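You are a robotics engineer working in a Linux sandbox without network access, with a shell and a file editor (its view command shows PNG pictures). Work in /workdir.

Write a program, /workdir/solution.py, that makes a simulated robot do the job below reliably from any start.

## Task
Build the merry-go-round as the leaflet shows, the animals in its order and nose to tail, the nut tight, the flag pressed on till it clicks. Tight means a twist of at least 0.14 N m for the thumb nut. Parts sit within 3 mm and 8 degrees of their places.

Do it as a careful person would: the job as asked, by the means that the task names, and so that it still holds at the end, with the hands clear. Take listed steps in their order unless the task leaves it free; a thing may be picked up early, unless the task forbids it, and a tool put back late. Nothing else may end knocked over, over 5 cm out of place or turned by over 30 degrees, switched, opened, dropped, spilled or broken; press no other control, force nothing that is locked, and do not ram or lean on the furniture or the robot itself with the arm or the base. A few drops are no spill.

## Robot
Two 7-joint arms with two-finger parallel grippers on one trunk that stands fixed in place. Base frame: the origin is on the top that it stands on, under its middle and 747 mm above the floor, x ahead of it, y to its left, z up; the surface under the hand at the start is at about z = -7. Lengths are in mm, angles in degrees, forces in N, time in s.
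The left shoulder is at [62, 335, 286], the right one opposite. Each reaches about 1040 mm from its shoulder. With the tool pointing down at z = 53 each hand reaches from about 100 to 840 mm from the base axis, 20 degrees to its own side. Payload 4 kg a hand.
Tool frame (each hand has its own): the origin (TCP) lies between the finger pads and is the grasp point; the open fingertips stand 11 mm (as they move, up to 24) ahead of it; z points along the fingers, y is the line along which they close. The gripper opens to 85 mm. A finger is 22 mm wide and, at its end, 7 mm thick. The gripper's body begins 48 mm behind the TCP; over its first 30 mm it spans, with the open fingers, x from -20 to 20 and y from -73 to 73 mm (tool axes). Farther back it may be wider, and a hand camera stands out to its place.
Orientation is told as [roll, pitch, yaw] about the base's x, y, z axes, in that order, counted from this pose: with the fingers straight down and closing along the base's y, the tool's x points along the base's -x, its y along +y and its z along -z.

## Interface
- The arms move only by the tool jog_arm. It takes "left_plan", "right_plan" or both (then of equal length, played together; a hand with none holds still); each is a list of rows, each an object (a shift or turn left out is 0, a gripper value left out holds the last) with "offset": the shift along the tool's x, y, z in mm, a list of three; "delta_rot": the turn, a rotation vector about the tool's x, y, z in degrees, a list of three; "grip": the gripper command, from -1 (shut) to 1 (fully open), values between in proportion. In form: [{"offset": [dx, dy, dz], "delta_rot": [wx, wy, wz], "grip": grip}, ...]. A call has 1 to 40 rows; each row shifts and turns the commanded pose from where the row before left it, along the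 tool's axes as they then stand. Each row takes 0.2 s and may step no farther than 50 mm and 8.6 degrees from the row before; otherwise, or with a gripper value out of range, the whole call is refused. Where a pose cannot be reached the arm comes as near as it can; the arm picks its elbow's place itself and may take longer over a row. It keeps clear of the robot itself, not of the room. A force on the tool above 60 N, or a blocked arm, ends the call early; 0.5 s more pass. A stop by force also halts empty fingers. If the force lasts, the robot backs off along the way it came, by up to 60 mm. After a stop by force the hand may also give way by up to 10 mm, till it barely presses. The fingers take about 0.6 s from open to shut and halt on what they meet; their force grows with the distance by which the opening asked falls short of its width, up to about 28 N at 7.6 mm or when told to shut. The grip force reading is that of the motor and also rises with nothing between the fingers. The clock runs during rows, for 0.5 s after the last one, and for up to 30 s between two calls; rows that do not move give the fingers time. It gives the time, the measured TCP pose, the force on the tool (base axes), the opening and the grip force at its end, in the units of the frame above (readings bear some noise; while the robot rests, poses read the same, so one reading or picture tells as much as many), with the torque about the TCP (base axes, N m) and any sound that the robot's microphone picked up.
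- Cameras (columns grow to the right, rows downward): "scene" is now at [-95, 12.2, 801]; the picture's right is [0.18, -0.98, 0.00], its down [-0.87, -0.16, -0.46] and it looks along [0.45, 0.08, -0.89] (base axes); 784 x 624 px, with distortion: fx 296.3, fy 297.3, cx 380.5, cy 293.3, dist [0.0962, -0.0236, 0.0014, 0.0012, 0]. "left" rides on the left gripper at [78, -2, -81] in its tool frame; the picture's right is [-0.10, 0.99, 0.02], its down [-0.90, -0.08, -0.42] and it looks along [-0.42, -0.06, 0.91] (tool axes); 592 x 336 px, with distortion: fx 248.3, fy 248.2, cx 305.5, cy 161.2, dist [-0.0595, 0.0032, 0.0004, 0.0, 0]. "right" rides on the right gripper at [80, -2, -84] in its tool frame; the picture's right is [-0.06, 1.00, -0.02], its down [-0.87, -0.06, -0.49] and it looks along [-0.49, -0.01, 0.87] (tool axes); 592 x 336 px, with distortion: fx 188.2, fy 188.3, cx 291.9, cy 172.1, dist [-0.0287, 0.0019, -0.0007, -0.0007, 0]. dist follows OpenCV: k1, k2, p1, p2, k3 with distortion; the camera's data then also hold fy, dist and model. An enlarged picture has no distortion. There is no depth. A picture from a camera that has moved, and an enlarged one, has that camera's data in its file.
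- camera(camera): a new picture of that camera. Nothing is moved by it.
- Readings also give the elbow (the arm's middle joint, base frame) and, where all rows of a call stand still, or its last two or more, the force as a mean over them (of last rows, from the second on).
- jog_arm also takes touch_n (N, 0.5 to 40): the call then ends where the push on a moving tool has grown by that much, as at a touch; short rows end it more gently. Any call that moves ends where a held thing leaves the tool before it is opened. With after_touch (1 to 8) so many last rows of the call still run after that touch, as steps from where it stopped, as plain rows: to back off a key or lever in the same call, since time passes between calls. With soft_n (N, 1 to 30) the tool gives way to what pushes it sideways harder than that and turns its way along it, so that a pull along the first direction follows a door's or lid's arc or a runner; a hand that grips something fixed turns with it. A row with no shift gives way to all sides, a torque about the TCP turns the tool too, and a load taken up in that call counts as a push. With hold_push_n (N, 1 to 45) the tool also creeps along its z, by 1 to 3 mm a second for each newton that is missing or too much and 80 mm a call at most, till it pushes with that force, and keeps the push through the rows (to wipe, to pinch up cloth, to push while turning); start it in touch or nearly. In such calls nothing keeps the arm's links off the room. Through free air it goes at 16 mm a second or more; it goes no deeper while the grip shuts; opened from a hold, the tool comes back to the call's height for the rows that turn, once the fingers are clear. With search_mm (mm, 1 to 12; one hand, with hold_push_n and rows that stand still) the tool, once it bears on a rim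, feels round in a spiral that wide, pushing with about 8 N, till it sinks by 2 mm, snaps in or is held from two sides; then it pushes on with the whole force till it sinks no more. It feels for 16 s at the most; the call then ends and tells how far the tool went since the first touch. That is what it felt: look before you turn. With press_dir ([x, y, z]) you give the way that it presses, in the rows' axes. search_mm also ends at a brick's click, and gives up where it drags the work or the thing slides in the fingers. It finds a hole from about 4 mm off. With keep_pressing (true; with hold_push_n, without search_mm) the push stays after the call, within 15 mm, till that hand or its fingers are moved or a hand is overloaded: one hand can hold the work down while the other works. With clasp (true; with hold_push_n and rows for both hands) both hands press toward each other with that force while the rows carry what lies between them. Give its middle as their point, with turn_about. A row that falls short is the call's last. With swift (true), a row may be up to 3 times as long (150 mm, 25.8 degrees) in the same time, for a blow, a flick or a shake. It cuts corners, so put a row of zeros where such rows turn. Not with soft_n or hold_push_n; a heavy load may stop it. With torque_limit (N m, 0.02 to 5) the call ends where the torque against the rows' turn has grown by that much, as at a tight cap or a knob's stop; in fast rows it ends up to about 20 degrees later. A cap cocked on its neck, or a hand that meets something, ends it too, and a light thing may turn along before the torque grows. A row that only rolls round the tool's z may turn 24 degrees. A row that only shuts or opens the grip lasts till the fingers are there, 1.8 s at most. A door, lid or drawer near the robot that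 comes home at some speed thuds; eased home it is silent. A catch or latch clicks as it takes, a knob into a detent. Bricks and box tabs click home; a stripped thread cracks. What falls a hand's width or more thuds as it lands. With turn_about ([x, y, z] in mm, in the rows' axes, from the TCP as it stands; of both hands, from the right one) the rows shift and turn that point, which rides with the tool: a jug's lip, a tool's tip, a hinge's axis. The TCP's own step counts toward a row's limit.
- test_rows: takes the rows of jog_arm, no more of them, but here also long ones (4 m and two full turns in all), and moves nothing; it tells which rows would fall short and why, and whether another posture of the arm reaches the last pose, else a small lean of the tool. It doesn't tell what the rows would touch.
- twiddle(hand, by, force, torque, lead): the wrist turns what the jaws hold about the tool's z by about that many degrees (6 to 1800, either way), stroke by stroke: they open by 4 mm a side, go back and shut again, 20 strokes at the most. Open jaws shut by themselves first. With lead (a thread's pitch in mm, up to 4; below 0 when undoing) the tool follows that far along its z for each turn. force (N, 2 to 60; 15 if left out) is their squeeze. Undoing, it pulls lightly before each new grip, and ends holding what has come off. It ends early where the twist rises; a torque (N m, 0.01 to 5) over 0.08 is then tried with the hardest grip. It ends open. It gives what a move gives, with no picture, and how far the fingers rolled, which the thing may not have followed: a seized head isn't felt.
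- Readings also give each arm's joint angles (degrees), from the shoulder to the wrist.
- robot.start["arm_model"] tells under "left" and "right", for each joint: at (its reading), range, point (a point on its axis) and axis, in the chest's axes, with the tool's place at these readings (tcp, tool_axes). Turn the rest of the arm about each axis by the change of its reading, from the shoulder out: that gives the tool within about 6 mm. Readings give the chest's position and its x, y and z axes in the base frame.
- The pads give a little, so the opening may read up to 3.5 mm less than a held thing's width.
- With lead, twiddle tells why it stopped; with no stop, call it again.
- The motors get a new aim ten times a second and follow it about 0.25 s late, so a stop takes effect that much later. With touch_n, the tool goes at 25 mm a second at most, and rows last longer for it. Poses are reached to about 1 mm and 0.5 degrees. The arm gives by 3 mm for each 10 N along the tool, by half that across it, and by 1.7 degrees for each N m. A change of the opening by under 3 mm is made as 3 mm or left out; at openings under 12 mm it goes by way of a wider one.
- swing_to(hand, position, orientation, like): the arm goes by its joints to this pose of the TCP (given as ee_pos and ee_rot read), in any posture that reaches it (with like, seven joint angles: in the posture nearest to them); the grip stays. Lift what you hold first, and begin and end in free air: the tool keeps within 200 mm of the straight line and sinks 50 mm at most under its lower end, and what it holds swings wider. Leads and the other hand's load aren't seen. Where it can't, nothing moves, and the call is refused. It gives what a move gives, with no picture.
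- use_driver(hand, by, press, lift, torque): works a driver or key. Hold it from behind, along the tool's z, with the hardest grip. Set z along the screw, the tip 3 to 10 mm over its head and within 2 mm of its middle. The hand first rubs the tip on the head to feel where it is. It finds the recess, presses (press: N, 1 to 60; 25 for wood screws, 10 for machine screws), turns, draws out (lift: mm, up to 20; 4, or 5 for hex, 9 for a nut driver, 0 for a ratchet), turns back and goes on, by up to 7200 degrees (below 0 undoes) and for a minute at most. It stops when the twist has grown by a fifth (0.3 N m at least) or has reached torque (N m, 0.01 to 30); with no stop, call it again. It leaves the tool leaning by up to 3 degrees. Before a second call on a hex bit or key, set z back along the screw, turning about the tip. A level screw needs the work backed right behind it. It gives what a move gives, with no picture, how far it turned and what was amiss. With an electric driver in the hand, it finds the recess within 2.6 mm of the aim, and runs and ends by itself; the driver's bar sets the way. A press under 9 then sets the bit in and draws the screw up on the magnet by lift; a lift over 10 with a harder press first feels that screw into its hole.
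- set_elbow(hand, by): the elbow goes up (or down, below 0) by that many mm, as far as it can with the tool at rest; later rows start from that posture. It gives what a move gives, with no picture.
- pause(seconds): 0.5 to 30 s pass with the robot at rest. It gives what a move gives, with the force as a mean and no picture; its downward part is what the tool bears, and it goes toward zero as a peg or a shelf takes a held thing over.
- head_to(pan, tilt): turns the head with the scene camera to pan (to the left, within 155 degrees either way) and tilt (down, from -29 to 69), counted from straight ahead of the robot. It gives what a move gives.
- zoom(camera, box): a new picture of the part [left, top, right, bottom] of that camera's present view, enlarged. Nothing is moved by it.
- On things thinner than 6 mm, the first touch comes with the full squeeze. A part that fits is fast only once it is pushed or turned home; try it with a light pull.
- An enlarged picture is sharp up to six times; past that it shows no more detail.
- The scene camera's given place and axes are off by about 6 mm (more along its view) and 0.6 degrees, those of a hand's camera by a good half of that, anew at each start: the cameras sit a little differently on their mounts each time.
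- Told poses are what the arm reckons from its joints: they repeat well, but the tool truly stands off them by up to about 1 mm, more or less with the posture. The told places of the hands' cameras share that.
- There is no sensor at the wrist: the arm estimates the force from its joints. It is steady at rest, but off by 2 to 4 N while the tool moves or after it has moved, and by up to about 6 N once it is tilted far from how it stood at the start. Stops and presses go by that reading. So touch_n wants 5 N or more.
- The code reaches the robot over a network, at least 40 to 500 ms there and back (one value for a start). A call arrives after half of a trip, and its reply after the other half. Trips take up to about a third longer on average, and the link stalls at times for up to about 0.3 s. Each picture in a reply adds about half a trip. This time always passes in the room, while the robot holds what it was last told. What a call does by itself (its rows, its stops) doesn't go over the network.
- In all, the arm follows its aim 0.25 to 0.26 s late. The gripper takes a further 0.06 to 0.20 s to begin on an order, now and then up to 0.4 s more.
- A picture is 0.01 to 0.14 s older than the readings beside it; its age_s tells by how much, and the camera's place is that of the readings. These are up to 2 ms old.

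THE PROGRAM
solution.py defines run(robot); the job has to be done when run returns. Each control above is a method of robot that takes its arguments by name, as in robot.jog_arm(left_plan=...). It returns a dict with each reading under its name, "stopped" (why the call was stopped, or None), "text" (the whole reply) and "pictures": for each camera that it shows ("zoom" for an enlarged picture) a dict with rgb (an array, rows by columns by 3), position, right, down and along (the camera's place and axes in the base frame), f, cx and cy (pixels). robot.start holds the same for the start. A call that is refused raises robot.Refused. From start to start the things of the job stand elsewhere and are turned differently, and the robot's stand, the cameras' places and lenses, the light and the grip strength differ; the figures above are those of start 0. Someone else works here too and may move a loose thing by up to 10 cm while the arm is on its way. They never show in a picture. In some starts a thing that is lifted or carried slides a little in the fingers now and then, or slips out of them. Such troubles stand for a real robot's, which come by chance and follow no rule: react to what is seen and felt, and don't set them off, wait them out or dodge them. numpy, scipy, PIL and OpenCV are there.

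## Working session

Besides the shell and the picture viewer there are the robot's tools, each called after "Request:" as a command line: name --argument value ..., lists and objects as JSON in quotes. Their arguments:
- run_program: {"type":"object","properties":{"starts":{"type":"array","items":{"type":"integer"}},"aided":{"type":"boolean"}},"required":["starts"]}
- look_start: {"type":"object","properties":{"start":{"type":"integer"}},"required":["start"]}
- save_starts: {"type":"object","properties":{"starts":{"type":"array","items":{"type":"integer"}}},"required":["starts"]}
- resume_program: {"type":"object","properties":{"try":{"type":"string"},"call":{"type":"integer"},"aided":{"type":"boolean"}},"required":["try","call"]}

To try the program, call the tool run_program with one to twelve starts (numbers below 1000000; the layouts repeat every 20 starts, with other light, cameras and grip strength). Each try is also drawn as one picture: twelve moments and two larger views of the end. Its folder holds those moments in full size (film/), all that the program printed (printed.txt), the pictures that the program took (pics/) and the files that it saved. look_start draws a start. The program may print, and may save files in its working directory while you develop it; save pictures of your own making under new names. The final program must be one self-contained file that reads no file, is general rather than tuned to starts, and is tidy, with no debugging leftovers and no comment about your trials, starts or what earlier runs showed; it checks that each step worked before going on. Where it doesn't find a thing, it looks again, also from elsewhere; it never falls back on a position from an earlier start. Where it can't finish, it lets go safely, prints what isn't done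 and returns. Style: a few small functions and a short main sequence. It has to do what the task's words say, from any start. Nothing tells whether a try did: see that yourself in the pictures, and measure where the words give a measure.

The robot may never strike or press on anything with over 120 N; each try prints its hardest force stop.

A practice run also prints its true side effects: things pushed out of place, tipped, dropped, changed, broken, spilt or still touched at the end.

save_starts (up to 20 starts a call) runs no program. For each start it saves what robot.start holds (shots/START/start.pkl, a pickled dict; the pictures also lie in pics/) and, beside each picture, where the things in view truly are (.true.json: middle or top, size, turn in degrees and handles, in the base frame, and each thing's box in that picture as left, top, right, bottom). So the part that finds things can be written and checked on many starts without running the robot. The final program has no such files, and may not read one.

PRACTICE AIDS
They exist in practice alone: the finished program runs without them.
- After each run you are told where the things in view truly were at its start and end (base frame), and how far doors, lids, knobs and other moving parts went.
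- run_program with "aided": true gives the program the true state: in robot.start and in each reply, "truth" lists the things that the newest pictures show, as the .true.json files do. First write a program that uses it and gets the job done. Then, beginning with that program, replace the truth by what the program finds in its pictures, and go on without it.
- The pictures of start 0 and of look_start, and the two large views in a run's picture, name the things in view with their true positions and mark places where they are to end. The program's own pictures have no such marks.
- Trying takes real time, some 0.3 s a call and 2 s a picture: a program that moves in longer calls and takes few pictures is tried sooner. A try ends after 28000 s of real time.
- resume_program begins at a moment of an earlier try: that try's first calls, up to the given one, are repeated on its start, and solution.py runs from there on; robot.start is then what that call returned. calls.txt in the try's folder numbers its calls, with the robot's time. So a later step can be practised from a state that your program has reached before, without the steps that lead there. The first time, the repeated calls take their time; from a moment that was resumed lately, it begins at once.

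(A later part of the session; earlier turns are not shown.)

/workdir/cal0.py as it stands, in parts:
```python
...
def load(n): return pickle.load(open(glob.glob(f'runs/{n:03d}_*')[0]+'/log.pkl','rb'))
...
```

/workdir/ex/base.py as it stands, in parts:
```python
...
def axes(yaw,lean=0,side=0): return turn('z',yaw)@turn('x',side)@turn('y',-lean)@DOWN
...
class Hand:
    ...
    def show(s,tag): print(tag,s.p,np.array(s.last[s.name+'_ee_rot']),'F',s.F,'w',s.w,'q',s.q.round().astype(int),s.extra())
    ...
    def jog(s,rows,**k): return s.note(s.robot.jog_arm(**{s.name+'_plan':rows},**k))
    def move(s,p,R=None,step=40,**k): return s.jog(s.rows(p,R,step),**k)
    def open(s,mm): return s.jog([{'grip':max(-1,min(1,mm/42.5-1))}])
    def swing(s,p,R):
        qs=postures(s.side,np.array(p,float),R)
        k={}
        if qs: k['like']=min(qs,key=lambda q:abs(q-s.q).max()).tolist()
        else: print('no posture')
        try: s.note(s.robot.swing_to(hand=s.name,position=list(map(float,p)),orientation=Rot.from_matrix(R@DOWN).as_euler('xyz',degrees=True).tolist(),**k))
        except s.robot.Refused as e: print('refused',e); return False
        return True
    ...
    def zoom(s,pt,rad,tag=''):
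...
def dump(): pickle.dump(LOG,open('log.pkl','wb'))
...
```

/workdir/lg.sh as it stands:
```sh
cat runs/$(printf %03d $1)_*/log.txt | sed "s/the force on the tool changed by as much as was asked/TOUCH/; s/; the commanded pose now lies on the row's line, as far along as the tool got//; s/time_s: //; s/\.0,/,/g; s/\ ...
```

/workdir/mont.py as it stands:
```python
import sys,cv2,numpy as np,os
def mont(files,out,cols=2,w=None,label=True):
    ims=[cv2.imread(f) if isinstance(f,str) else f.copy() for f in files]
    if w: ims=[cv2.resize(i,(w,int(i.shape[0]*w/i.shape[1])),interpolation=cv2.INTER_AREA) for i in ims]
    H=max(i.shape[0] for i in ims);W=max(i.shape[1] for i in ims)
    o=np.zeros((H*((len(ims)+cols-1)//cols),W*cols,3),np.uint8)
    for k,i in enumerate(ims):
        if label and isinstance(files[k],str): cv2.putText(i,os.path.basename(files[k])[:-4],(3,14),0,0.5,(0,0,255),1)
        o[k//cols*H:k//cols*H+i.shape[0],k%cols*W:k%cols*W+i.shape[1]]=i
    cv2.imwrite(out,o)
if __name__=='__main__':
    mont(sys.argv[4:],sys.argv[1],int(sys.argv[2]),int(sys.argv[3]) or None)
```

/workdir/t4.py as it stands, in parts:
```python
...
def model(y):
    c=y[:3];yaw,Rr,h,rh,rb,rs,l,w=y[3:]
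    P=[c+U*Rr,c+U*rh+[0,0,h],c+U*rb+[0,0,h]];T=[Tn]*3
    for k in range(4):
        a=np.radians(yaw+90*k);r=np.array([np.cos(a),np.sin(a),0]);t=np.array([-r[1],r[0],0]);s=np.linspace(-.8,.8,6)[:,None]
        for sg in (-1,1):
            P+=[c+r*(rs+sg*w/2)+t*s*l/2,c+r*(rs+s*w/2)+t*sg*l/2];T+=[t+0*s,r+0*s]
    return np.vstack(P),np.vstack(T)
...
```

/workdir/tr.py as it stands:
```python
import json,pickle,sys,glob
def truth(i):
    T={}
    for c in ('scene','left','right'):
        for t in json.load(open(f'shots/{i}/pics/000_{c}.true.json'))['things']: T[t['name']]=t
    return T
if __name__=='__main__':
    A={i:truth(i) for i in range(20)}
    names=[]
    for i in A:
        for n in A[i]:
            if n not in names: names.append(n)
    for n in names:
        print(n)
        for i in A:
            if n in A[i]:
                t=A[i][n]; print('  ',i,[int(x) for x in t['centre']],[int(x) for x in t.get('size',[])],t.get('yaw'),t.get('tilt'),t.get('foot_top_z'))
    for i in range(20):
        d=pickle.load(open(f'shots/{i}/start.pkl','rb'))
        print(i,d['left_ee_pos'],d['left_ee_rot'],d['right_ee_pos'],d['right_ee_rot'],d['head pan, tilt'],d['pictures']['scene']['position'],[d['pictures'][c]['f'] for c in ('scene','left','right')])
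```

View /workdir/v/b.png

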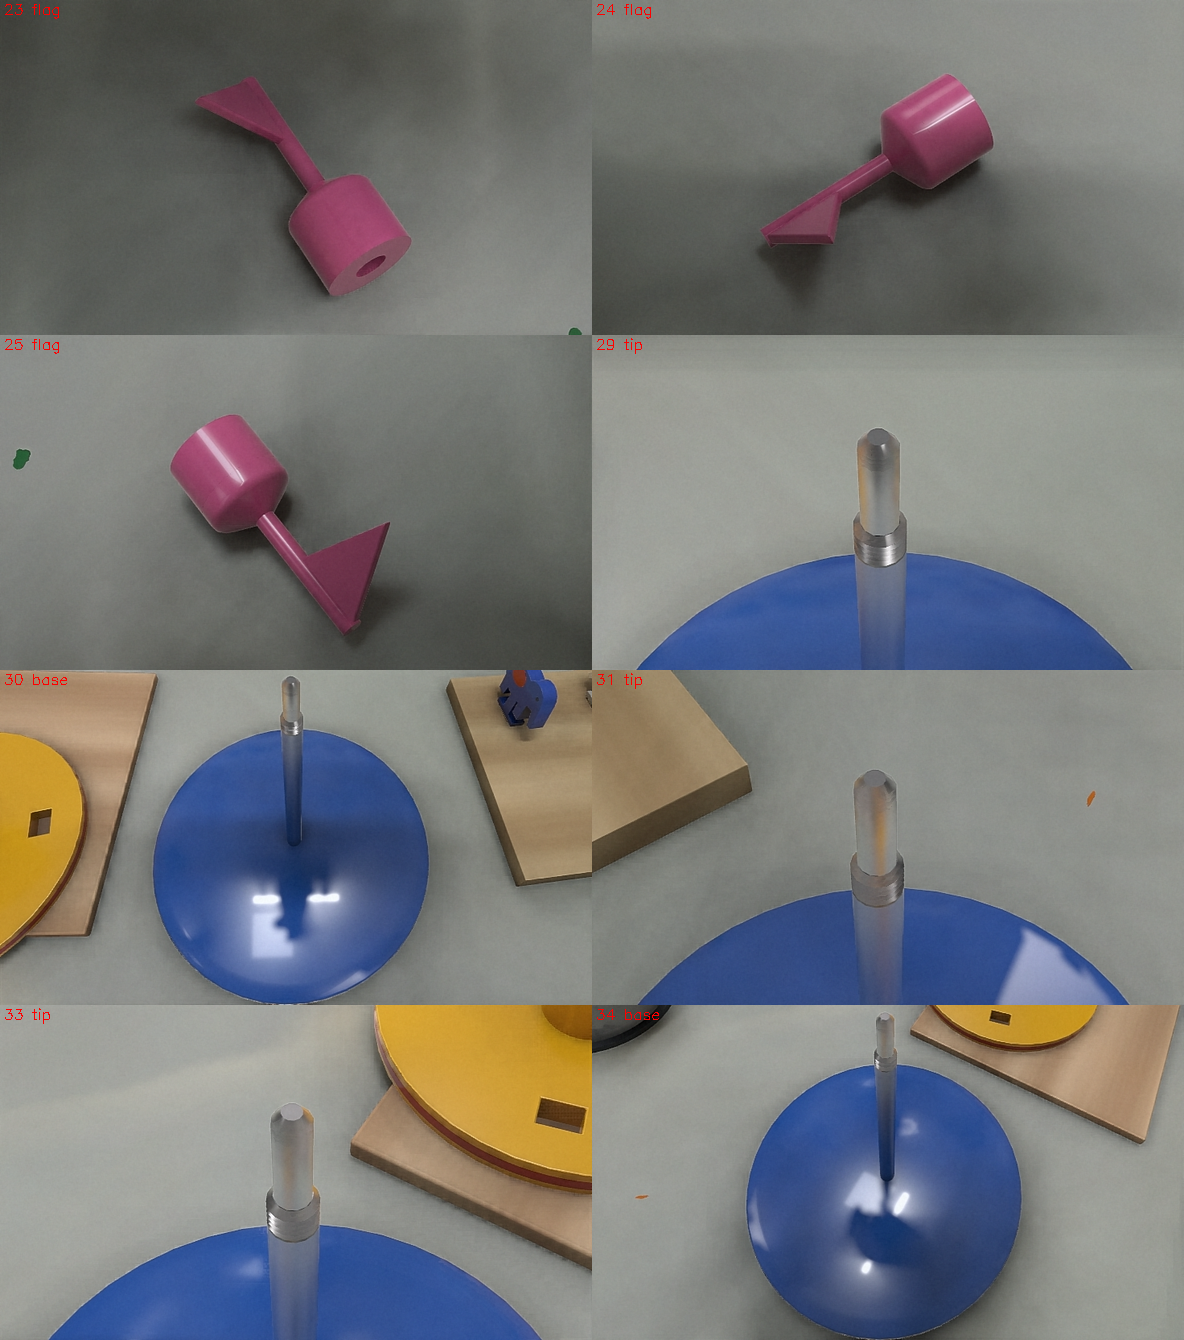

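View /workdir/v/a.png

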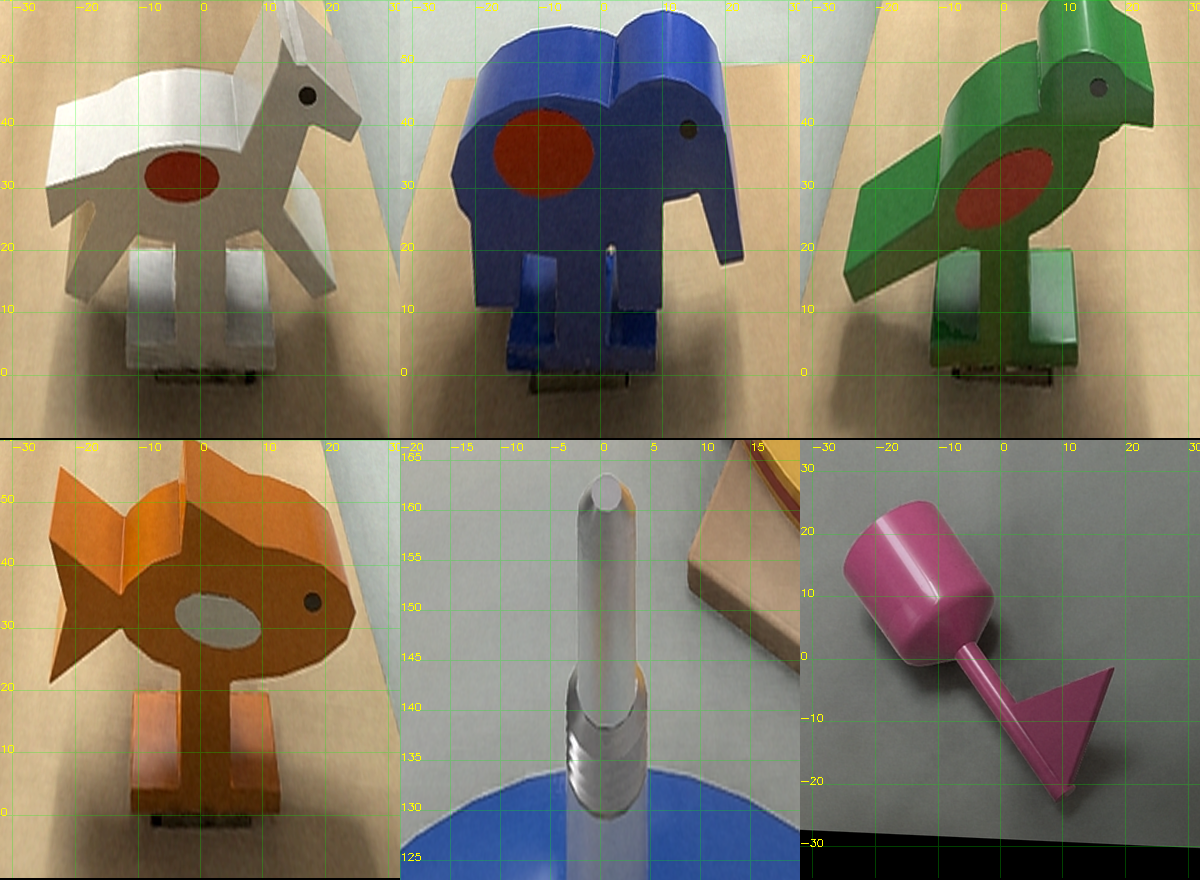

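```bash
cd /workdir && cat > ex/e7.py <<'E'
import builtins
_f=open('log.txt','w',buffering=1)
def print(*a): builtins.print(*a,file=_f)
UP=np.array([0,0,1.])
def tru(h,*names):
    r=h.robot.camera(camera='scene'); T={t['name'].split()[-1]:t for t in r['truth']}
    for n in names: print('  TRUE',n,[T[n][k] for k in ('centre','yaw','tilt','foot_top_z')] if n in T else None)
    return T
def over(h,pt,R,g,height): 
    h.move(np.r_[h.p[:2],max(h.p[2],240)]); p=np.array(pt)-R@g; h.swing(np.r_[p[:2],240],R); h.move(p+UP*height,R); h.move(p+UP*height,R)
def run(robot):
  try:
    R=Hand(robot,'right'); B=np.array([266.3,-11,-4])
    R.open(45); R.move(R.p+UP*60); tru(R,'flag','base','nut')
    for yaw in (100,190):
        over(R,B+UP*161,axes(yaw,-20 if yaw==100 else 20),np.array([0,0,20.]),30); R.show('look'); R.zoom(B+UP*150,30,'tip')
    A=axes(-56,-45); g=np.array([-5,0,18.5]); pt=np.array([173.5,-209.1,5.9])
    R.open(32); over(R,pt,A,g,40); R.show('hover'); R.zoom(pt,45,'flag'); R.move(pt-A@g,A,step=5,touch_n=8); R.show('down'); R.open(0); R.show('shut'); R.move(R.p+UP*50,step=10); R.zoom(R.p+R.R@g,45,'held'); tru(R,'flag')
    A=axes(170,52); over(R,B+UP*169,A,g,5); R.show('above'); R.zoom(R.p+R.R@g,45,'held'); tru(R,'flag','base')
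    R.move(R.p-UP*20,A,step=1,touch_n=6); R.show('touch'); R.zoom(R.p+R.R@g,45,'held'); tru(R,'flag','base')
    d=R.R.T@-UP
    for f in (10,20,30,42):
        R.jog([{}]*12,hold_push_n=f,press_dir=d.tolist()); R.show('push%d'%f); R.zoom(R.p+R.R@g,45,'held'); tru(R,'flag','base')
        if 'click' in R.last['text']: print(R.last['text'],[k for k in R.last]); break
    R.open(35); R.move(R.p-A[:,2]*50); R.show('off'); R.zoom(B+UP*160,45,'held'); tru(R,'flag','base','nut')
  finally: dump()
E
cat ex/base.py ex/e7.py > solution.py
```

```text
(no output)
```

Request:
resume_program --try "010_start10" --call 161 --aided true

```text
start 10: the program ran to its end; ended at 495 s after 50 calls; force stops 0; side effects: the hand isn't clear of mgr base; picture: runs/011_start10/film.png
truly, at the start (base frame, mm): merry-go-round base middle [266.0, -11.0, 77.0], turned -76.0 degrees; round deck middle [261.0, 181.0, 18.0], turned -75.0 degrees; cone roof middle [233.0, 393.0, 20.0], turned 57.0 degrees; wooden horse middle [375.0, -233.0, 32.0], turned 8.0 degrees; wooden elephant middle [363.0, -163.0, 29.0], turned -170.0 degrees; wooden parrot middle [395.0, -372.0, 31.0], turned -175.0 degrees; wooden fish middle [385.0, -302.0, 31.0], turned 8.0 degrees; brass collar middle [243.0, -333.0, 1.0], turned 113.0 degrees; wooden column middle [286.0, -251.0, 32.0], turned 99.0 degrees; thumb nut middle [283.0, -382.0, 17.0], turned -27.0 degrees; wooden flag middle [188.0, -222.0, 8.0], turned 29.0 degrees; leaflet middle [554.0, -13.0, 129.0], turned -87.0 degrees; printed napkin middle [589.0, -418.0, 29.0], its own corners [[625.0, -393.0, 4.0], [608.0, -490.0, 10.0], [508.0, -371.0, 41.0], [581.0, -334.0, -4.0]], 18% lying open; plywood rack middle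 [340.0, -273.0, 3.0], turned -82.0 degrees; yellow t-shirt middle [547.0, 389.0, 32.0], its own corners (two of the hem, then the upper outer ends) [[626.0, 397.0, 2.0], [554.0, 386.0, 1.0], [494.0, 486.0, 1.0], [604.0, 315.0, 1.0]], the middle of its top edge [462.0, 409.0, 5.0], 20% lying open; plastic tub middle [549.0, 399.0, 40.0], turned -88.0 degrees
truly, at the end (base frame, mm): merry-go-round base middle [266.0, -11.0, 77.0], turned -76.0 degrees; round deck middle [266.0, -12.0, 40.0], turned -73.0 degrees; cone roof middle [267.0, -11.0, 115.0], turned 82.0 degrees; wooden horse middle [314.0, 3.0, 58.0], turned 107.0 degrees; wooden elephant middle [249.0, 35.0, 55.0], turned -163.0 degrees; wooden parrot middle [395.0, -372.0, 31.0], turned -175.0 degrees; wooden fish middle [385.0, -302.0, 31.0], turned 8.0 degrees; thumb nut middle [266.0, -11.0, 138.0], turned -53.0 degrees; wooden flag middle [117.0, 27.0, 2.0], turned 43.0 degrees; plywood board middle [304.0, 272.0, 0.0], turned -89.0 degrees; leaflet middle [554.0, -13.0, 129.0], turned -87.0 degrees; plywood rack middle [340.0, -273.0, 3.0], turned -82.0 degrees; yellow t-shirt middle [547.0, 389.0, 32.0], its own corners (two of the hem, then the upper outer ends) [[626.0, 397.0, 2.0], [554.0, 386.0, 1.0], [494.0, 486.0, 1.0], [604.0, 315.0, 1.0]], the middle of its top edge [462.0, 409.0, 5.0], 20% lying open; plastic tub middle [549.0, 399.0, 40.0], turned -88.0 degrees
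```

Request:
save_starts --starts '[20,21,22,23,24,25,26,27,28,29,30,31,32,33,34,35,36,37,38,39]'

```text
shots/20: start.pkl, pics/000_scene.true.json, pics/000_right.true.json, pics/000_left.true.json
shots/21: start.pkl, pics/000_scene.true.json, pics/000_right.true.json, pics/000_left.true.json
shots/22: start.pkl, pics/000_scene.true.json, pics/000_right.true.json, pics/000_left.true.json
shots/23: start.pkl, pics/000_scene.true.json, pics/000_right.true.json, pics/000_left.true.json
shots/24: start.pkl, pics/000_scene.true.json, pics/000_right.true.json, pics/000_left.true.json
shots/25: start.pkl, pics/000_scene.true.json, pics/000_right.true.json, pics/000_left.true.json
shots/26: start.pkl, pics/000_scene.true.json, pics/000_right.true.json, pics/000_left.true.json
shots/27: start.pkl, pics/000_scene.true.json, pics/000_right.true.json, pics/000_left.true.json
shots/28: start.pkl, pics/000_scene.true.json, pics/000_right.true.json, pics/000_left.true.json
shots/29: start.pkl, pics/000_scene.true.json, pics/000_right.true.json, pics/000_left.true.json
shots/30: start.pkl, pics/000_scene.true.json, pics/000_right.true.json, pics/000_left.true.json
shots/31: start.pkl, pics/000_scene.true.json, pics/000_right.true.json, pics/000_left.true.json
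shots/32: start.pkl, pics/000_scene.true.json, pics/000_right.true.json, pics/000_left.true.json
shots/33: start.pkl, pics/000_scene.true.json, pics/000_right.true.json, pics/000_left.true.json
shots/34: start.pkl, pics/000_scene.true.json, pics/000_right.true.json, pics/000_left.true.json
shots/35: start.pkl, pics/000_scene.true.json, pics/000_right.true.json, pics/000_left.true.json
shots/36: start.pkl, pics/000_scene.true.json, pics/000_right.true.json, pics/000_left.true.json
shots/37: start.pkl, pics/000_scene.true.json, pics/000_right.true.json, pics/000_left.true.json
shots/38: start.pkl, pics/000_scene.true.json, pics/000_right.true.json, pics/000_left.true.json
shots/39: start.pkl, pics/000_scene.true.json, pics/000_right.true.json, pics/000_left.true.json
```

```bash
cd /workdir && sh lg.sh 11; python - <<'E'
import pickle,numpy as np
from mont import mont
L=pickle.load(open('runs/011_start10/log.pkl','rb'))
mont([np.ascontiguousarray(p['rgb'][::-1,::-1,::-1]) for p in L],'v/a.png',3,420)
E
```

```text
 TRUE flag [[188, -222, 8], 29, 97, [-12, 28]]
 TRUE base [[266, -11, 77], -76, 0, [-4, 158]]
 TRUE nut [[266, -11, 138], -53, 0, [132, 145]]
look [265.2 -3. 206.7] [-0.1 20. 99.8] F [ 0.1 1. -1.1] w 45.1 q [ 68 28 2 92 11 77 -150] ['434.8']
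look [273.2 -9.6 206.2] [ -0.4 -20.1 -169.8] F [-0.5 0.9 -1.4] w 45.1 q [ 45 28 -2 94 -12 75 -32] ['444.6']
hover [ 178.8 -216.9 63. ] [ -0.1 44.9 -56.2] F [-1.2 2.2 0. ] w 32.5 q [-18 43 -3 144 137 -39 4] ['459.7']
down [ 179.6 -216.8 21.7] [ 0.5 45.1 -55.7] F [ 0.3 1.7 -0.4] w 32.5 q [-21 53 -6 143 131 -31 12] ['462.6']
shut [ 179.3 -216.7 22. ] [ 0.5 45.1 -55.4] F [ 0.1 1.7 -0.7] w 17.9 q [-21 52 -6 143 131 -31 12] ['463.7']
 TRUE flag [[188, -223, 58], 27, 97, [39, 78]]
refused it found no way there; nothing moved
above [280.6 -21.3 177.5] [ -4.9 -50.4 176.3] F [ 1.2 1.3 -2.4] w 17.9 q [ 63 58 62 89 126 -117 -176] ['473.3', 'right hand out of reach, approached as far as the arm can: row 1 (row 1: joint 6, 7 at its end (1 is at the shoulder); short by 8.0 mm and 4.0 degrees)']
 TRUE flag [[267, -24, 188], -54, 3, [165, 212]]
 TRUE base [[266, -11, 77], -76, 0, [-4, 158]]
touch [281. -21.6 175.8] [ -4.9 -50.7 175.6] F [ 1.1 1.6 -1.5] w 17.9 q [ 62 58 61 89 126 -117 -176] ['475.6', "stopped in row 5 (right hand): TOUCH"]
 TRUE flag [[267, -24, 187], -55, 3, [163, 211]]
 TRUE base [[266, -11, 77], -76, 0, [-4, 158]]
push10 [282.4 -19.6 169.6] [ -5.8 -50.9 176.2] F [2.7 5.9 7. ] w 17.9 q [ 62 59 61 89 125 -117 -175] ['479.2']
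 TRUE flag [[269, -23, 180], -55, 3, [157, 204]]
 TRUE base [[266, -11, 77], -76, 0, [-4, 158]]
push20 [282.4 -19.6 169.2] [ -6.2 -51.3 176.6] F [ 2.6 4.5 18.7] w 17.9 q [ 62 59 60 89 125 -117 -175] ['482.9']
 TRUE flag [[269, -23, 180], -55, 4, [156, 204]]
 TRUE base [[266, -11, 77], -76, 0, [-4, 158]]
push30 [282.6 -19.6 167.4] [ -6.9 -51.7 177.2] F [ 2.1 2.9 28. ] w 17.9 q [ 61 59 60 89 125 -117 -174] ['486.5']
 TRUE flag [[269, -23, 180], -55, 5, [156, 204]]
 TRUE base [[266, -11, 77], -76, 0, [-4, 158]]
push42 [282.7 -19.7 167. ] [ -7.5 -52.1 177.7] F [ 0.9 1.2 40.6] w 17.9 q [ 61 60 60 89 125 -117 -174] ['490.2']
 TRUE flag [[270, -24, 180], -55, 5, [155, 205]]
 TRUE base [[266, -11, 77], -76, 0, [-4, 158]]
off [301.3 -25.9 164.9] [ -5.4 -50.6 176.2] F [ 0.5 1.5 -3.2] w 34.7 q [ 59 60 60 86 126 -117 -175] ['493.9', 'right hand out of reach, approached as far as the arm can: row 2 (row 2: joint 6, 7 at its end (1 is at the shoulder); short by 23.0 mm and 0.0 degrees)', 'heard: thud']
 TRUE flag [[117, 29, 3], 39, 88, [-12, 19]]
 TRUE base [[266, -11, 77], -76, 0, [-4, 158]]
 TRUE nut [[266, -11, 138], -53, 0, [132, 145]]
```

View /workdir/v/a.png

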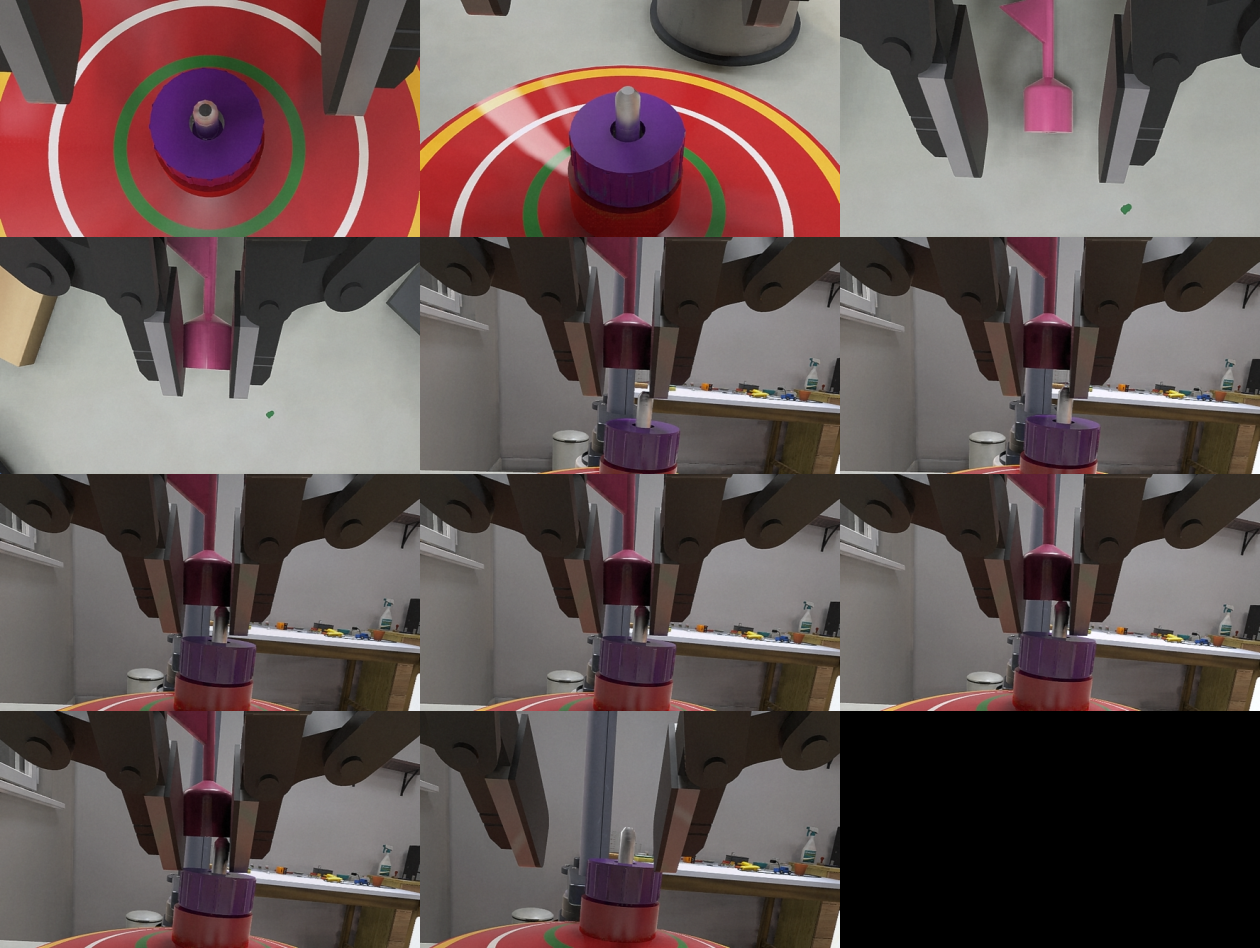

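```bash
cd /workdir && python - <<'E'
from tr import truth
import numpy as np
A={i:truth(i) for i in range(40)}
names=sorted({n for a in A.values() for n in a}); print(names)
for n in names:
    o=[]
    for i in range(20):
        a,b=A[i].get(n),A[i+20].get(n)
        if a and b: o.append('%d/%d'%(np.hypot(*np.subtract(a['centre'],b['centre'])[:2]),abs((a.get('yaw',0)-b.get('yaw',0)+180)%360-180)))
    print(n,' '.join(o))
for i in range(40):
    T=A[i]; g=lambda n:[int(x) for x in T[n]['centre'][:2]]+[int(T[n].get('yaw',0))] if n in T else None
    if i<20 or i%7==0: print(i,'s',T.get('merry-go-round base',{}).get('size'),'base',g('merry-go-round base'),'deck',g('round deck'),'roof',g('cone roof'),'tub',g('plastic tub'),T.get('plastic tub',{}).get('size'),'leaf',g('leaflet'),'nap',g('printed napkin'),'rack',g('plywood rack'))
E
```

```text
['brass collar', 'cone roof', 'leaflet', 'merry-go-round base', 'plastic tub', 'plywood board', 'plywood rack', 'printed napkin', 'round deck', 'thumb nut', 'wooden column', 'wooden elephant', 'wooden fish', 'wooden flag', 'wooden horse', 'wooden parrot', 'yellow t-shirt']
brass collar 0/0 0/0 0/0 0/0 1/0 0/0 0/0 1/0 0/0 0/0 0/0 0/0 0/0 0/0 0/0 0/0 0/0
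cone roof 0/0 0/0 0/0 0/0 0/0 0/0 0/0 0/0 0/0 1/0 0/0 0/0 0/0 0/0 0/0 0/0 0/0 0/0 0/0 0/0
leaflet 0/0 0/0 0/0 0/0 0/0 0/0 0/0 0/0 0/0 0/0 0/0 0/0 0/0 0/0 0/0 0/0 0/0 0/0 0/0 0/0
merry-go-round base 0/0 0/0 0/0 0/0 0/0 0/0 1/0 0/0 0/0 0/0 0/0 0/0 0/0 0/0 0/0 0/0 0/0 0/0 0/0 0/0
plastic tub 0/0
plywood board 0/0 0/0 0/0 0/0 0/0 0/0 1/0 0/0 0/0 0/0 0/0 0/0 0/0
plywood rack 0/0 0/0 0/0 0/0 0/0 0/0 0/1 0/0 0/0 0/0 0/0 0/0 0/0 0/0 0/0 0/0 0/0 0/0 0/0 0/0
printed napkin 0/0 0/0 0/0 0/0 0/0 0/0 1/0 0/0 0/0 0/0 0/0 0/0 0/0 0/0 0/0 0/0 0/0 0/0 1/0
round deck 0/0 0/0 0/0 0/0 0/0 0/0 0/0 0/0 0/0 0/1 0/0 0/0 0/0 0/0 0/0 0/0 0/0 0/0 0/0 0/0
thumb nut 0/0 0/0 0/0 0/0 0/0 0/1 0/0 0/0 0/0 0/0 0/0 0/0 0/0 0/0 0/0 0/0 0/0 0/0
wooden column 0/0 0/0 0/0 0/0 0/0 0/0 0/0 0/0 0/0 0/0 0/0 0/0 0/0 0/0 0/0 0/0 0/0 0/0 0/0 0/0
wooden elephant 0/0 0/0 0/0 0/0 0/0 0/0 1/0 0/0 0/0 0/0 0/0 0/0 0/0 0/0 0/0 0/0 0/0 0/0 0/0 0/0
wooden fish 0/0 0/0 0/0 0/0 0/0 0/0 0/0 0/0 0/0 0/0 0/0 0/0 0/0 0/0 0/0 0/0 0/0 0/0 0/0 0/0
wooden flag 0/0 0/0 0/0 0/0 0/0 0/0 0/0 0/0 0/0 0/0 0/0 0/0 0/0 0/0 0/0 0/0 0/0 0/0 0/0 0/0
wooden horse 0/0 0/0 0/0 0/0 0/0 0/0 0/1 0/0 0/0 0/0 0/0 0/0 0/0 0/0 0/0 0/0 0/0 0/0 0/0 0/0
wooden parrot 0/0 0/0 0/0 0/0 0/0 0/0 0/0 0/0 0/0 0/0 0/0 0/0 0/0 0/0 0/0 0/0 0/0 0/0 0/0 0/0
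yellow t-shirt 0/0 1/0 0/0 0/0 0/0 0/0 0/0
0 s [150.0, 150.0, 154.0] base [280, 15, -97] deck [336, 220, -119] roof [217, 384, 86] tub None None leaf [581, -15, -91] nap [594, -407, 0] rack [325, -255, -76]
1 s [148.0, 148.0, 153.0] base [249, 9, -79] deck [253, 415, 91] roof [294, 241, -74] tub None None leaf [549, 18, -85] nap [612, -362, 0] rack [345, -272, -78]
2 s [150.0, 150.0, 155.0] base [263, -149, -85] deck [291, 57, -149] roof [258, 238, 25] tub None None leaf [539, -147, -87] nap [572, -541, 0] rack [326, -380, -92]
3 s [144.0, 144.0, 149.0] base [239, 60, -92] deck [305, 442, 15] roof [300, 289, 61] tub None None leaf [525, 41, -97] nap [519, -368, 0] rack [281, -220, -98]
4 s [167.0, 167.0, 172.0] base [284, 5, -92] deck [306, 183, -23] roof [275, 370, 40] tub None None leaf [557, 23, -80] nap [607, -384, 0] rack [343, -238, -83]
5 s [151.0, 151.0, 155.0] base [285, 83, -81] deck [343, 481, -55] roof [323, 279, 138] tub None None leaf [592, 61, -97] nap [599, -316, 0] rack [348, -186, -103]
6 s [149.0, 149.0, 154.0] base [195, 124, -95] deck [195, 480, 85] roof [219, 315, 155] tub None None leaf [492, 124, -81] nap [529, -267, 0] rack [283, -114, -86]
7 s [150.0, 150.0, 155.0] base [270, -86, -106] deck [301, 130, 2] roof [283, 360, -35] tub None None leaf [563, -80, -95] nap [549, -488, 0] rack [318, -325, -96]
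8 s [162.0, 162.0, 167.0] base [267, -17, -83] deck [311, 179, 75] roof [298, 363, -161] tub None None leaf [546, 35, -83] nap [621, -376, 0] rack [371, -245, -78]
9 s [161.0, 161.0, 166.0] base [258, 95, -97] deck [227, 518, 46] roof [317, 320, -144] tub None None leaf [539, 74, -89] nap [578, -311, 0] rack [329, -166, -99]
10 s [157.0, 157.0, 162.0] base [266, -11, -76] deck [261, 181, -75] roof [233, 393, 57] tub [549, 399, -88] [298.0, 222.0, 88.0] leaf [554, -13, -87] nap [589, -418, 0] rack [340, -273, -82]
11 s [147.0, 147.0, 152.0] base [257, -89, -99] deck [335, 155, 132] roof [245, 347, 57] tub None None leaf [565, -53, -88] nap [592, -475, 0] rack [334, -333, -90]
12 s [167.0, 167.0, 173.0] base [280, 71, -86] deck [349, 458, 91] roof [341, 264, 111] tub None None leaf [574, 78, -89] nap [606, -329, 0] rack [350, -187, -89]
13 s [146.0, 146.0, 150.0] base [286, 43, -83] deck [324, 430, 152] roof [299, 223, -130] tub None None leaf [569, 60, -85] nap [628, -344, 0] rack [374, -226, -82]
14 s [148.0, 148.0, 153.0] base [244, 65, -58] deck [225, 473, -134] roof [256, 244, -146] tub None None leaf [506, 65, -78] nap [552, -340, 0] rack [284, -191, -88]
15 s [150.0, 150.0, 155.0] base [263, -51, -99] deck [365, 308, -62] roof [325, 138, 141] tub None None leaf [552, -58, -105] nap [530, -474, 0] rack [312, -293, -85]
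16 s [151.0, 151.0, 156.0] base [311, 65, -103] deck [344, 232, 96] roof [362, 424, -126] tub None None leaf [565, 70, -96] nap [588, -359, 0] rack [350, -214, -86]
17 s [169.0, 169.0, 174.0] base [259, 101, -84] deck [274, 265, 180] roof [252, 580, -180] tub [523, 536, -85] [331.0, 251.0, 86.0] leaf [552, 102, -88] nap None rack [338, -160, -85]
18 s [152.0, 152.0, 156.0] base [270, 47, -91] deck [382, 241, -92] roof [350, 405, -13] tub None None leaf [572, 10, -98] nap [540, -394, 0] rack [296, -201, -85]
19 s [146.0, 146.0, 151.0] base [258, -72, -89] deck [325, 136, 116] roof [342, 349, 179] tub None None leaf [536, -113, -95] nap [524, -525, 0] rack [296, -371, -98]
21 s [148.0, 148.0, 153.0] base [249, 9, -79] deck [253, 415, 91] roof [294, 241, -74] tub None None leaf [549, 18, -85] nap [612, -362, 0] rack [345, -272, -78]
28 s [162.0, 162.0, 167.0] base [267, -17, -83] deck [311, 179, 75] roof [298, 363, -161] tub None None leaf [546, 35, -83] nap [621, -376, 0] rack [371, -245, -78]
35 s [150.0, 150.0, 155.0] base [263, -51, -99] deck [365, 308, -62] roof [325, 138, 141] tub None None leaf [552, -58, -105] nap [530, -474, 0] rack [312, -293, -85]
```

```bash
cd /workdir && mkdir -p src && cat > src/a_pose.py <<'E'
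"""Builds the merry-go-round from its leaflet.

Every thing has a small solid model. Colour tells where to look for it, its edges in enlarged
pictures give its pose, and the same model keeps the hands clear of it.
Poses are 4 x 4 matrices; lengths are in mm, angles in degrees.
"""
from itertools import product

import cv2
import numpy as np
from numpy.linalg import inv, norm
from scipy.optimize import least_squares, linear_sum_assignment
from scipy.spatial.transform import Rotation


class Trouble(Exception):
    """A step did not work out."""


# ---------------------------------------------------------------- poses and arm kinematics

def shift(x=0.0, y=0.0, z=0.0):
    pose = np.eye(4)
    pose[:3, 3] = x, y, z
    return pose


def turn(axes, degrees):
    pose = np.eye(4)
    pose[:3, :3] = Rotation.from_euler(axes, degrees, degrees=True).as_matrix()
    return pose


def from_vector(six):
    """The pose for a shift and a rotation vector."""
    pose = shift(*six[:3])
    pose[:3, :3] = cv2.Rodrigues(np.radians(six[3:6]))[0]
    return pose


def to_vector(pose):
    return np.r_[pose[:3, 3], Rotation.from_matrix(pose[:3, :3]).as_rotvec(degrees=True)]


def apply(pose, points):
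    return np.asarray(points) @ pose[:3, :3].T + pose[:3, 3]


def unit(vectors):
    return vectors / (norm(vectors, axis=-1, keepdims=True) + 1e-9)


def bearing(vector):
    return np.degrees(np.arctan2(vector[1], vector[0]))


def tilt(pose):
    return np.degrees(np.arccos(np.clip(pose[2, 2], -1, 1)))


def tool_at(point, yaw, lean):
    """A tool pose with the fingers down, leaning towards its camera (or away, below 0)."""
    return shift(*point) @ turn('yz', [180 - lean, yaw])


UPPER_ARM, FOREARM, WRIST = 420.8, 314.3, 309.5


def forward(shoulder, q):
    """The tool pose for six joint angles, with the elbow straight above the arm."""
    return (shift(*shoulder) @ turn('ZY', q[:2]) @ shift(z=UPPER_ARM) @ turn('y', q[2])
            @ shift(z=FOREARM) @ turn('ZYZ', q[3:]) @ shift(z=WRIST) @ turn('z', 180))


def postures(shoulder, pose):
    """All sets of six joint angles that give a tool pose, whatever the joints' ranges."""
    wrist = apply(pose, [0, 0, -WRIST]) - shoulder
    span = np.clip(norm(wrist), 150, 730)
    pan = bearing(wrist)
    bend = np.arccos((span ** 2 - UPPER_ARM ** 2 - FOREARM ** 2) / (2 * UPPER_ARM * FOREARM))
    pitch = np.degrees(np.arccos(unit(wrist)[2]) - np.arcsin(FOREARM * np.sin(bend) / span))
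    bend = np.degrees(bend)
    rest = turn('ZY', [pan, pitch + bend]).T[:3, :3] @ pose[:3, :3] * [-1, -1, 1]
    twist, flex, roll = bearing(rest[:, 2]), tilt(rest), bearing(rest[2] * [-1, 1, 1])
    return np.array([[pan, pitch, bend, twist + 180 * i, flex * (-1) ** i, roll + 180 * j]
                     for i, j in product(range(-1, 2), range(-2, 3)) if (i + j) % 2 == 0])

E
cat > ex/h1.py <<'E'
import pickle,builtins
np.set_printoptions(precision=1,suppress=True,linewidth=200)
_f=open('log.txt','w',buffering=1)
def print(*a): builtins.print(*a,file=_f)
LOG=[]
def dump(): pickle.dump(LOG,open('log.pkl','wb'))
class Hand:
    def __init__(self, robot, name):
        self.robot, self.name = robot, name
        self.side = 1 if name == 'left' else -1
        self.shoulder = np.array([60, 330 * self.side, 286])
        self.low=np.array([-110,-40,20,-165,-110,-182]); self.high=np.array([110,110,143,165,110,182])
        r=self.note(robot.camera(camera=name)); self.lens=c=r['pictures'][name]
        m=shift(*c['position']); m[:3,:3]=np.c_[c['right'],c['down'],c['along']]; self.mount=inv(self.pose)@m
    def note(self,r):
        n=self.name; self.last=r
        self.pose=shift(*r[n+'_ee_pos'])@turn('xyz',r[n+'_ee_rot'])@turn('y',180); s=self.side
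        self.q7=np.array(r[n+'_joint angles']); self.q=np.delete(self.q7,2)*[-s,1,1,s,1,s]; self.w=r[n+'_gripper_width']; self.F=np.array(r.get(n+'_mean force',r[n+'_contact_force']))
        return r
    def extra(s):
        return [l for l in s.last['text'].split('\n') if not l.startswith(('left_','right_','chest','head','left joints','right joints'))]
    def show(s,tag): print(tag,s.pose[:3,3],np.array(s.last[s.name+'_ee_rot']),'F',s.F,'w',s.w,'q',s.q7.round().astype(int),s.extra())
    def posture(self,pose):
        qs=postures(self.shoulder,pose); qs=qs[((qs>self.low)&(qs<self.high)).all(1)]
        return min(qs,key=lambda q:abs(q-self.q).max()+200*(q[4]<0)) if len(qs) else None
    def jog(s,rows,**k): return s.note(s.robot.jog_arm(**{s.name+'_plan':rows},**k))
    def follow(self,poses,step=40,**k):
        rows=[];at=self.pose
        for p in poses:
            v=to_vector(inv(at)@p); n=int(max(norm(v[:3])/step,norm(v[3:])/8))+1; a=at
            for i in range(1,n+1):
                b=a@from_vector(v*i/n); d=to_vector(inv(at)@b); at=b; rows.append({'offset':d[:3].tolist(),'delta_rot':d[3:].tolist()})
        for i in range(0,len(rows),40): self.jog(rows[i:i+40],**k)
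    def move(self,p,step=40,**k): self.follow([p],step,**k)
    def travel(self,p,z=0):
        a,b=[shift(z=max(0,z-x[2,3]))@x for x in (self.pose,p)]
        q1=self.posture(p); q1=min(postures(self.shoulder,b),key=lambda q:norm(q-q1)); q0=min(postures(self.shoulder,a),key=lambda q:norm(q-self.q))
        self.follow([forward(self.shoulder,q) for q in np.linspace(q0,q1,int(norm(q1-q0)/7)+2)]+[p])
    def swing(self,p):
        q=self.posture(p); s=self.side
        self.note(self.robot.swing_to(hand=self.name,position=p[:3,3].tolist(),orientation=Rotation.from_matrix((p@turn('y',180))[:3,:3]).as_euler('xyz',degrees=True).tolist(),like=np.insert(q*[-s,1,1,s,1,s],2,0).tolist()))
    def open(s,mm): return s.jog([{'grip':max(-1,min(1,mm/42.5-1))}])
    def zoom(s,pt=None,rad=0,tag=''):
        c=s.lens; box=[0,0,592,336]
        if pt is not None:
            v=apply(inv(s.pose@s.mount),pt); u=v[:2]/v[2]; r=u@u; u=u*(1+c['dist'][0]*r+c['dist'][1]*r*r)*c['f']+[c['cx'],c['cy']]
            h=min(168,max(28,rad*c['f']/v[2])); h=np.array([h*592/336,h]); u=np.clip(u,h,[592,336]-h); box=[int(round(x)) for x in np.r_[u-h,u+h]]
        p=dict(s.robot.zoom(camera=s.name,box=box)['pictures']['zoom'],tag=tag,hand=s.name,tool=s.pose,w=s.w,box=box); LOG.append(p); return p
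def tru(h,*names,cam='scene'):
    r=h.robot.camera(camera=cam); T={t['name'].split()[-1]:t for t in r['truth']}
    for n in names: print('  TRUE',n,[T[n][k] for k in ('centre','yaw','tilt','foot_top_z')] if n in T else None)
    return T
E
cat > ex/e7.py <<'E'
def run(robot):
  try:
    R=Hand(robot,'right'); B=np.array([266.3,-11,-4]); UP=np.array([0,0,1.])
    R.open(45); R.move(shift(z=60)@R.pose)
    g=np.array([-5,0,18.5]); pt=np.array([173.5,-209.1,5.9]); P=tool_at(pt,-56,-45)@shift(*-g)
    R.high[2]=145; R.low[5]=-190; R.high[5]=190
    R.open(32); R.travel(shift(z=20)@P,200); R.show('hover'); R.move(P,5); R.show('down'); R.open(0); R.show('shut'); R.move(shift(10,-10,40)@R.pose,10); tru(R,'flag')
    for yaw in range(0,360,30): print(yaw,R.posture(tool_at(B+UP*174,yaw,52)))
    P=tool_at(B+UP*174,130,52)@shift(*-g); R.travel(P,230); R.move(P); R.show('above'); z=lambda:(R.zoom(apply(R.pose,g),35,'held'),tru(R,'flag','base')); z()
    R.move(shift(z=-20)@P,2,touch_n=9); R.show('touch'); z()
    d=-R.pose[2,:3]
    for f in (10,18,26,34,44):
        R.jog([{}]*8,hold_push_n=f,press_dir=d.tolist()); R.show('push%d'%f); z()
        if 'click' in R.last['text']: print(R.last['text'],[k for k in R.last]); break
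    R.move(shift(z=8)@R.pose,1,touch_n=30);R.show('pull'); z()
    R.jog([{}]*8,hold_push_n=40,press_dir=d.tolist()); R.show('push'); z()
    R.open(35); R.move(R.pose@shift(z=-40)); R.show('off'); R.zoom(B+UP*160,45,'held'); tru(R,'flag','base','nut')
  finally: dump()
E
cat src/a_pose.py ex/h1.py ex/e7.py > solution.py; python - <<'E'
exec(open('/workdir/src/a_pose.py').read())
sh=np.array([60,-330,286]);P=tool_at([300,-100,50],130,-30)
for q in postures(sh,P): print(q.round(),abs(forward(sh,q)-P).max().round(6))
for z in (20,60,200):print(postures(sh,tool_at([179,-217,z],-56,-45))[2:5].round())
print(postures(sh,tool_at([266,-11,170],130,52))[3].round())
E
```

```text
[  68.   39.  120. -220.  -43.  -27.] 0.0
[  68.   39.  120. -220.  -43.  333.] 0.0
[  68.   39.  120.  -40.   43. -207.] 0.0
[ 68.  39. 120. -40.  43. 153.] 0.0
[ 68.  39. 120. -40.  43. 513.] 0.0
[ 68.  39. 120. 140. -43. -27.] 0.0
[ 68.  39. 120. 140. -43. 333.] 0.0
[[ -16.   53.  143.   54.   34. -198.]
 [ -16.   53.  143.   54.   34.  162.]
 [ -16.   53.  143.   54.   34.  522.]]
[[ -16.   44.  144.   46.   40. -187.]
 [ -16.   44.  144.   46.   40.  173.]
 [ -16.   44.  144.   46.   40.  533.]]
[[ -16.   14.  138.   29.   69. -521.]
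 [ -16.   14.  138.   29.   69. -161.]
 [ -16.   14.  138.   29.   69.  199.]]
[ 20.  34. 117.  54.  66.  30.]
```

```bash
cd /workdir && sed -i 's/R.open(32); R.travel(shift(z=20)@P,200);/R.open(32); R.travel(tool_at([200,-200,200],90,0)); R.travel(tool_at([200,-200,150],20,-35)); R.travel(shift(z=20)@P);/' ex/e7.py && cat src/a_pose.py ex/h1.py ex/e7.py > solution.py
```

```text
(no output)
```

Request:
resume_program --try "010_start10" --call 161 --aided true

```text
start 10: the program crashed; ended at 423 s after 1 calls; force stops 0; side effects: the hand isn't clear of mgr base; picture: runs/013_start10/film.png
truly, at the start (base frame, mm): merry-go-round base middle [266.0, -11.0, 77.0], turned -76.0 degrees; round deck middle [261.0, 181.0, 18.0], turned -75.0 degrees; cone roof middle [233.0, 393.0, 20.0], turned 57.0 degrees; wooden horse middle [375.0, -233.0, 32.0], turned 8.0 degrees; wooden elephant middle [363.0, -163.0, 29.0], turned -170.0 degrees; wooden parrot middle [395.0, -372.0, 31.0], turned -175.0 degrees; wooden fish middle [385.0, -302.0, 31.0], turned 8.0 degrees; brass collar middle [243.0, -333.0, 1.0], turned 113.0 degrees; wooden column middle [286.0, -251.0, 32.0], turned 99.0 degrees; thumb nut middle [283.0, -382.0, 17.0], turned -27.0 degrees; wooden flag middle [188.0, -222.0, 8.0], turned 29.0 degrees; leaflet middle [554.0, -13.0, 129.0], turned -87.0 degrees; printed napkin middle [589.0, -418.0, 29.0], its own corners [[625.0, -393.0, 4.0], [608.0, -490.0, 10.0], [508.0, -371.0, 41.0], [581.0, -334.0, -4.0]], 18% lying open; plywood rack middle [340.0, -273.0, 3.0], turned -82.0 degrees; yellow t-shirt middle [547.0, 389.0, 32.0], its own corners (two of the hem, then the upper outer ends) [[626.0, 397.0, 2.0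], [554.0, 386.0, 1.0], [494.0, 486.0, 1.0], [604.0, 315.0, 1.0]], the middle of its top edge [462.0, 409.0, 5.0], 20% lying open; plastic tub middle [549.0, 399.0, 40.0], turned -88.0 degrees
truly, at the end (base frame, mm): merry-go-round base middle [266.0, -11.0, 77.0], turned -76.0 degrees; round deck middle [266.0, -11.0, 40.0], turned -73.0 degrees; cone roof middle [267.0, -11.0, 115.0], turned 82.0 degrees; wooden horse middle [314.0, 3.0, 58.0], turned 107.0 degrees; wooden elephant middle [249.0, 35.0, 55.0], turned -163.0 degrees; wooden parrot middle [395.0, -372.0, 31.0], turned -175.0 degrees; wooden fish middle [385.0, -302.0, 31.0], turned 8.0 degrees; wooden column middle [267.0, -11.0, 77.0], turned 94.0 degrees; thumb nut middle [266.0, -11.0, 138.0], turned -53.0 degrees; wooden flag middle [188.0, -222.0, 8.0], turned 29.0 degrees; plywood board middle [304.0, 272.0, 0.0], turned -89.0 degrees; leaflet middle [554.0, -13.0, 129.0], turned -87.0 degrees; yellow t-shirt middle [547.0, 389.0, 32.0], its own corners (two of the hem, then the upper outer ends) [[626.0, 397.0, 2.0], [554.0, 386.0, 1.0], [494.0, 486.0, 1.0], [604.0, 315.0, 1.0]], the middle of its top edge [462.0, 409.0, 5.0], 20% lying open; plywood rack middle [340.0, -273.0, 3.0], turned -82.0 degrees; plastic tub middle [549.0, 399.0, 40.0], turned -88.0 degrees
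Traceback (most recent call last):
  File "solution.py", line 142, in run
    R=Hand(robot,'right'); B=np.array([266.3,-11,-4]); UP=np.array([0,0,1.])
  File "solution.py", line 100, in __init__
    r=self.note(robot.camera(camera=name)); self.lens=c=r['pictures'][name]
  File "solution.py", line 104, in note
    self.pose=shift(*r[n+'_ee_pos'])@turn('xyz',r[n+'_ee_rot'])@turn('y',180); s=self.side
                     ~^^^^^^^^^^^^^
KeyError: 'right_ee_pos'
```

```bash
cd /workdir && sh lg.sh 12
```

```text
cat: 'runs/012_*/log.txt': No such file or directory
```

```bash
cd /workdir && sed -i 's/r=self.note(robot.camera(camera=name));/self.note(robot.start); r=robot.camera(camera=name);/' ex/h1.py && cat src/a_pose.py ex/h1.py ex/e7.py > solution.py; sed -i 's#cat runs/$(printf %03d $1)_\*/log.txt#cat $(ls -d runs/${1:+$(printf %03d $1)}*${2:+_start$2} | tail -1)/log.txt#' lg.sh; cat lg.sh
```

```text
cat $(ls -d runs/${1:+$(printf %03d $1)}*${2:+_start$2} | tail -1)/log.txt | sed "s/the force on the tool changed by as much as was asked/TOUCH/; s/; the commanded pose now lies on the row's line, as far along as the tool got//; s/time_s: //; s/\.0,/,/g; s/\.0\]/]/g; s/  */ /g"
```

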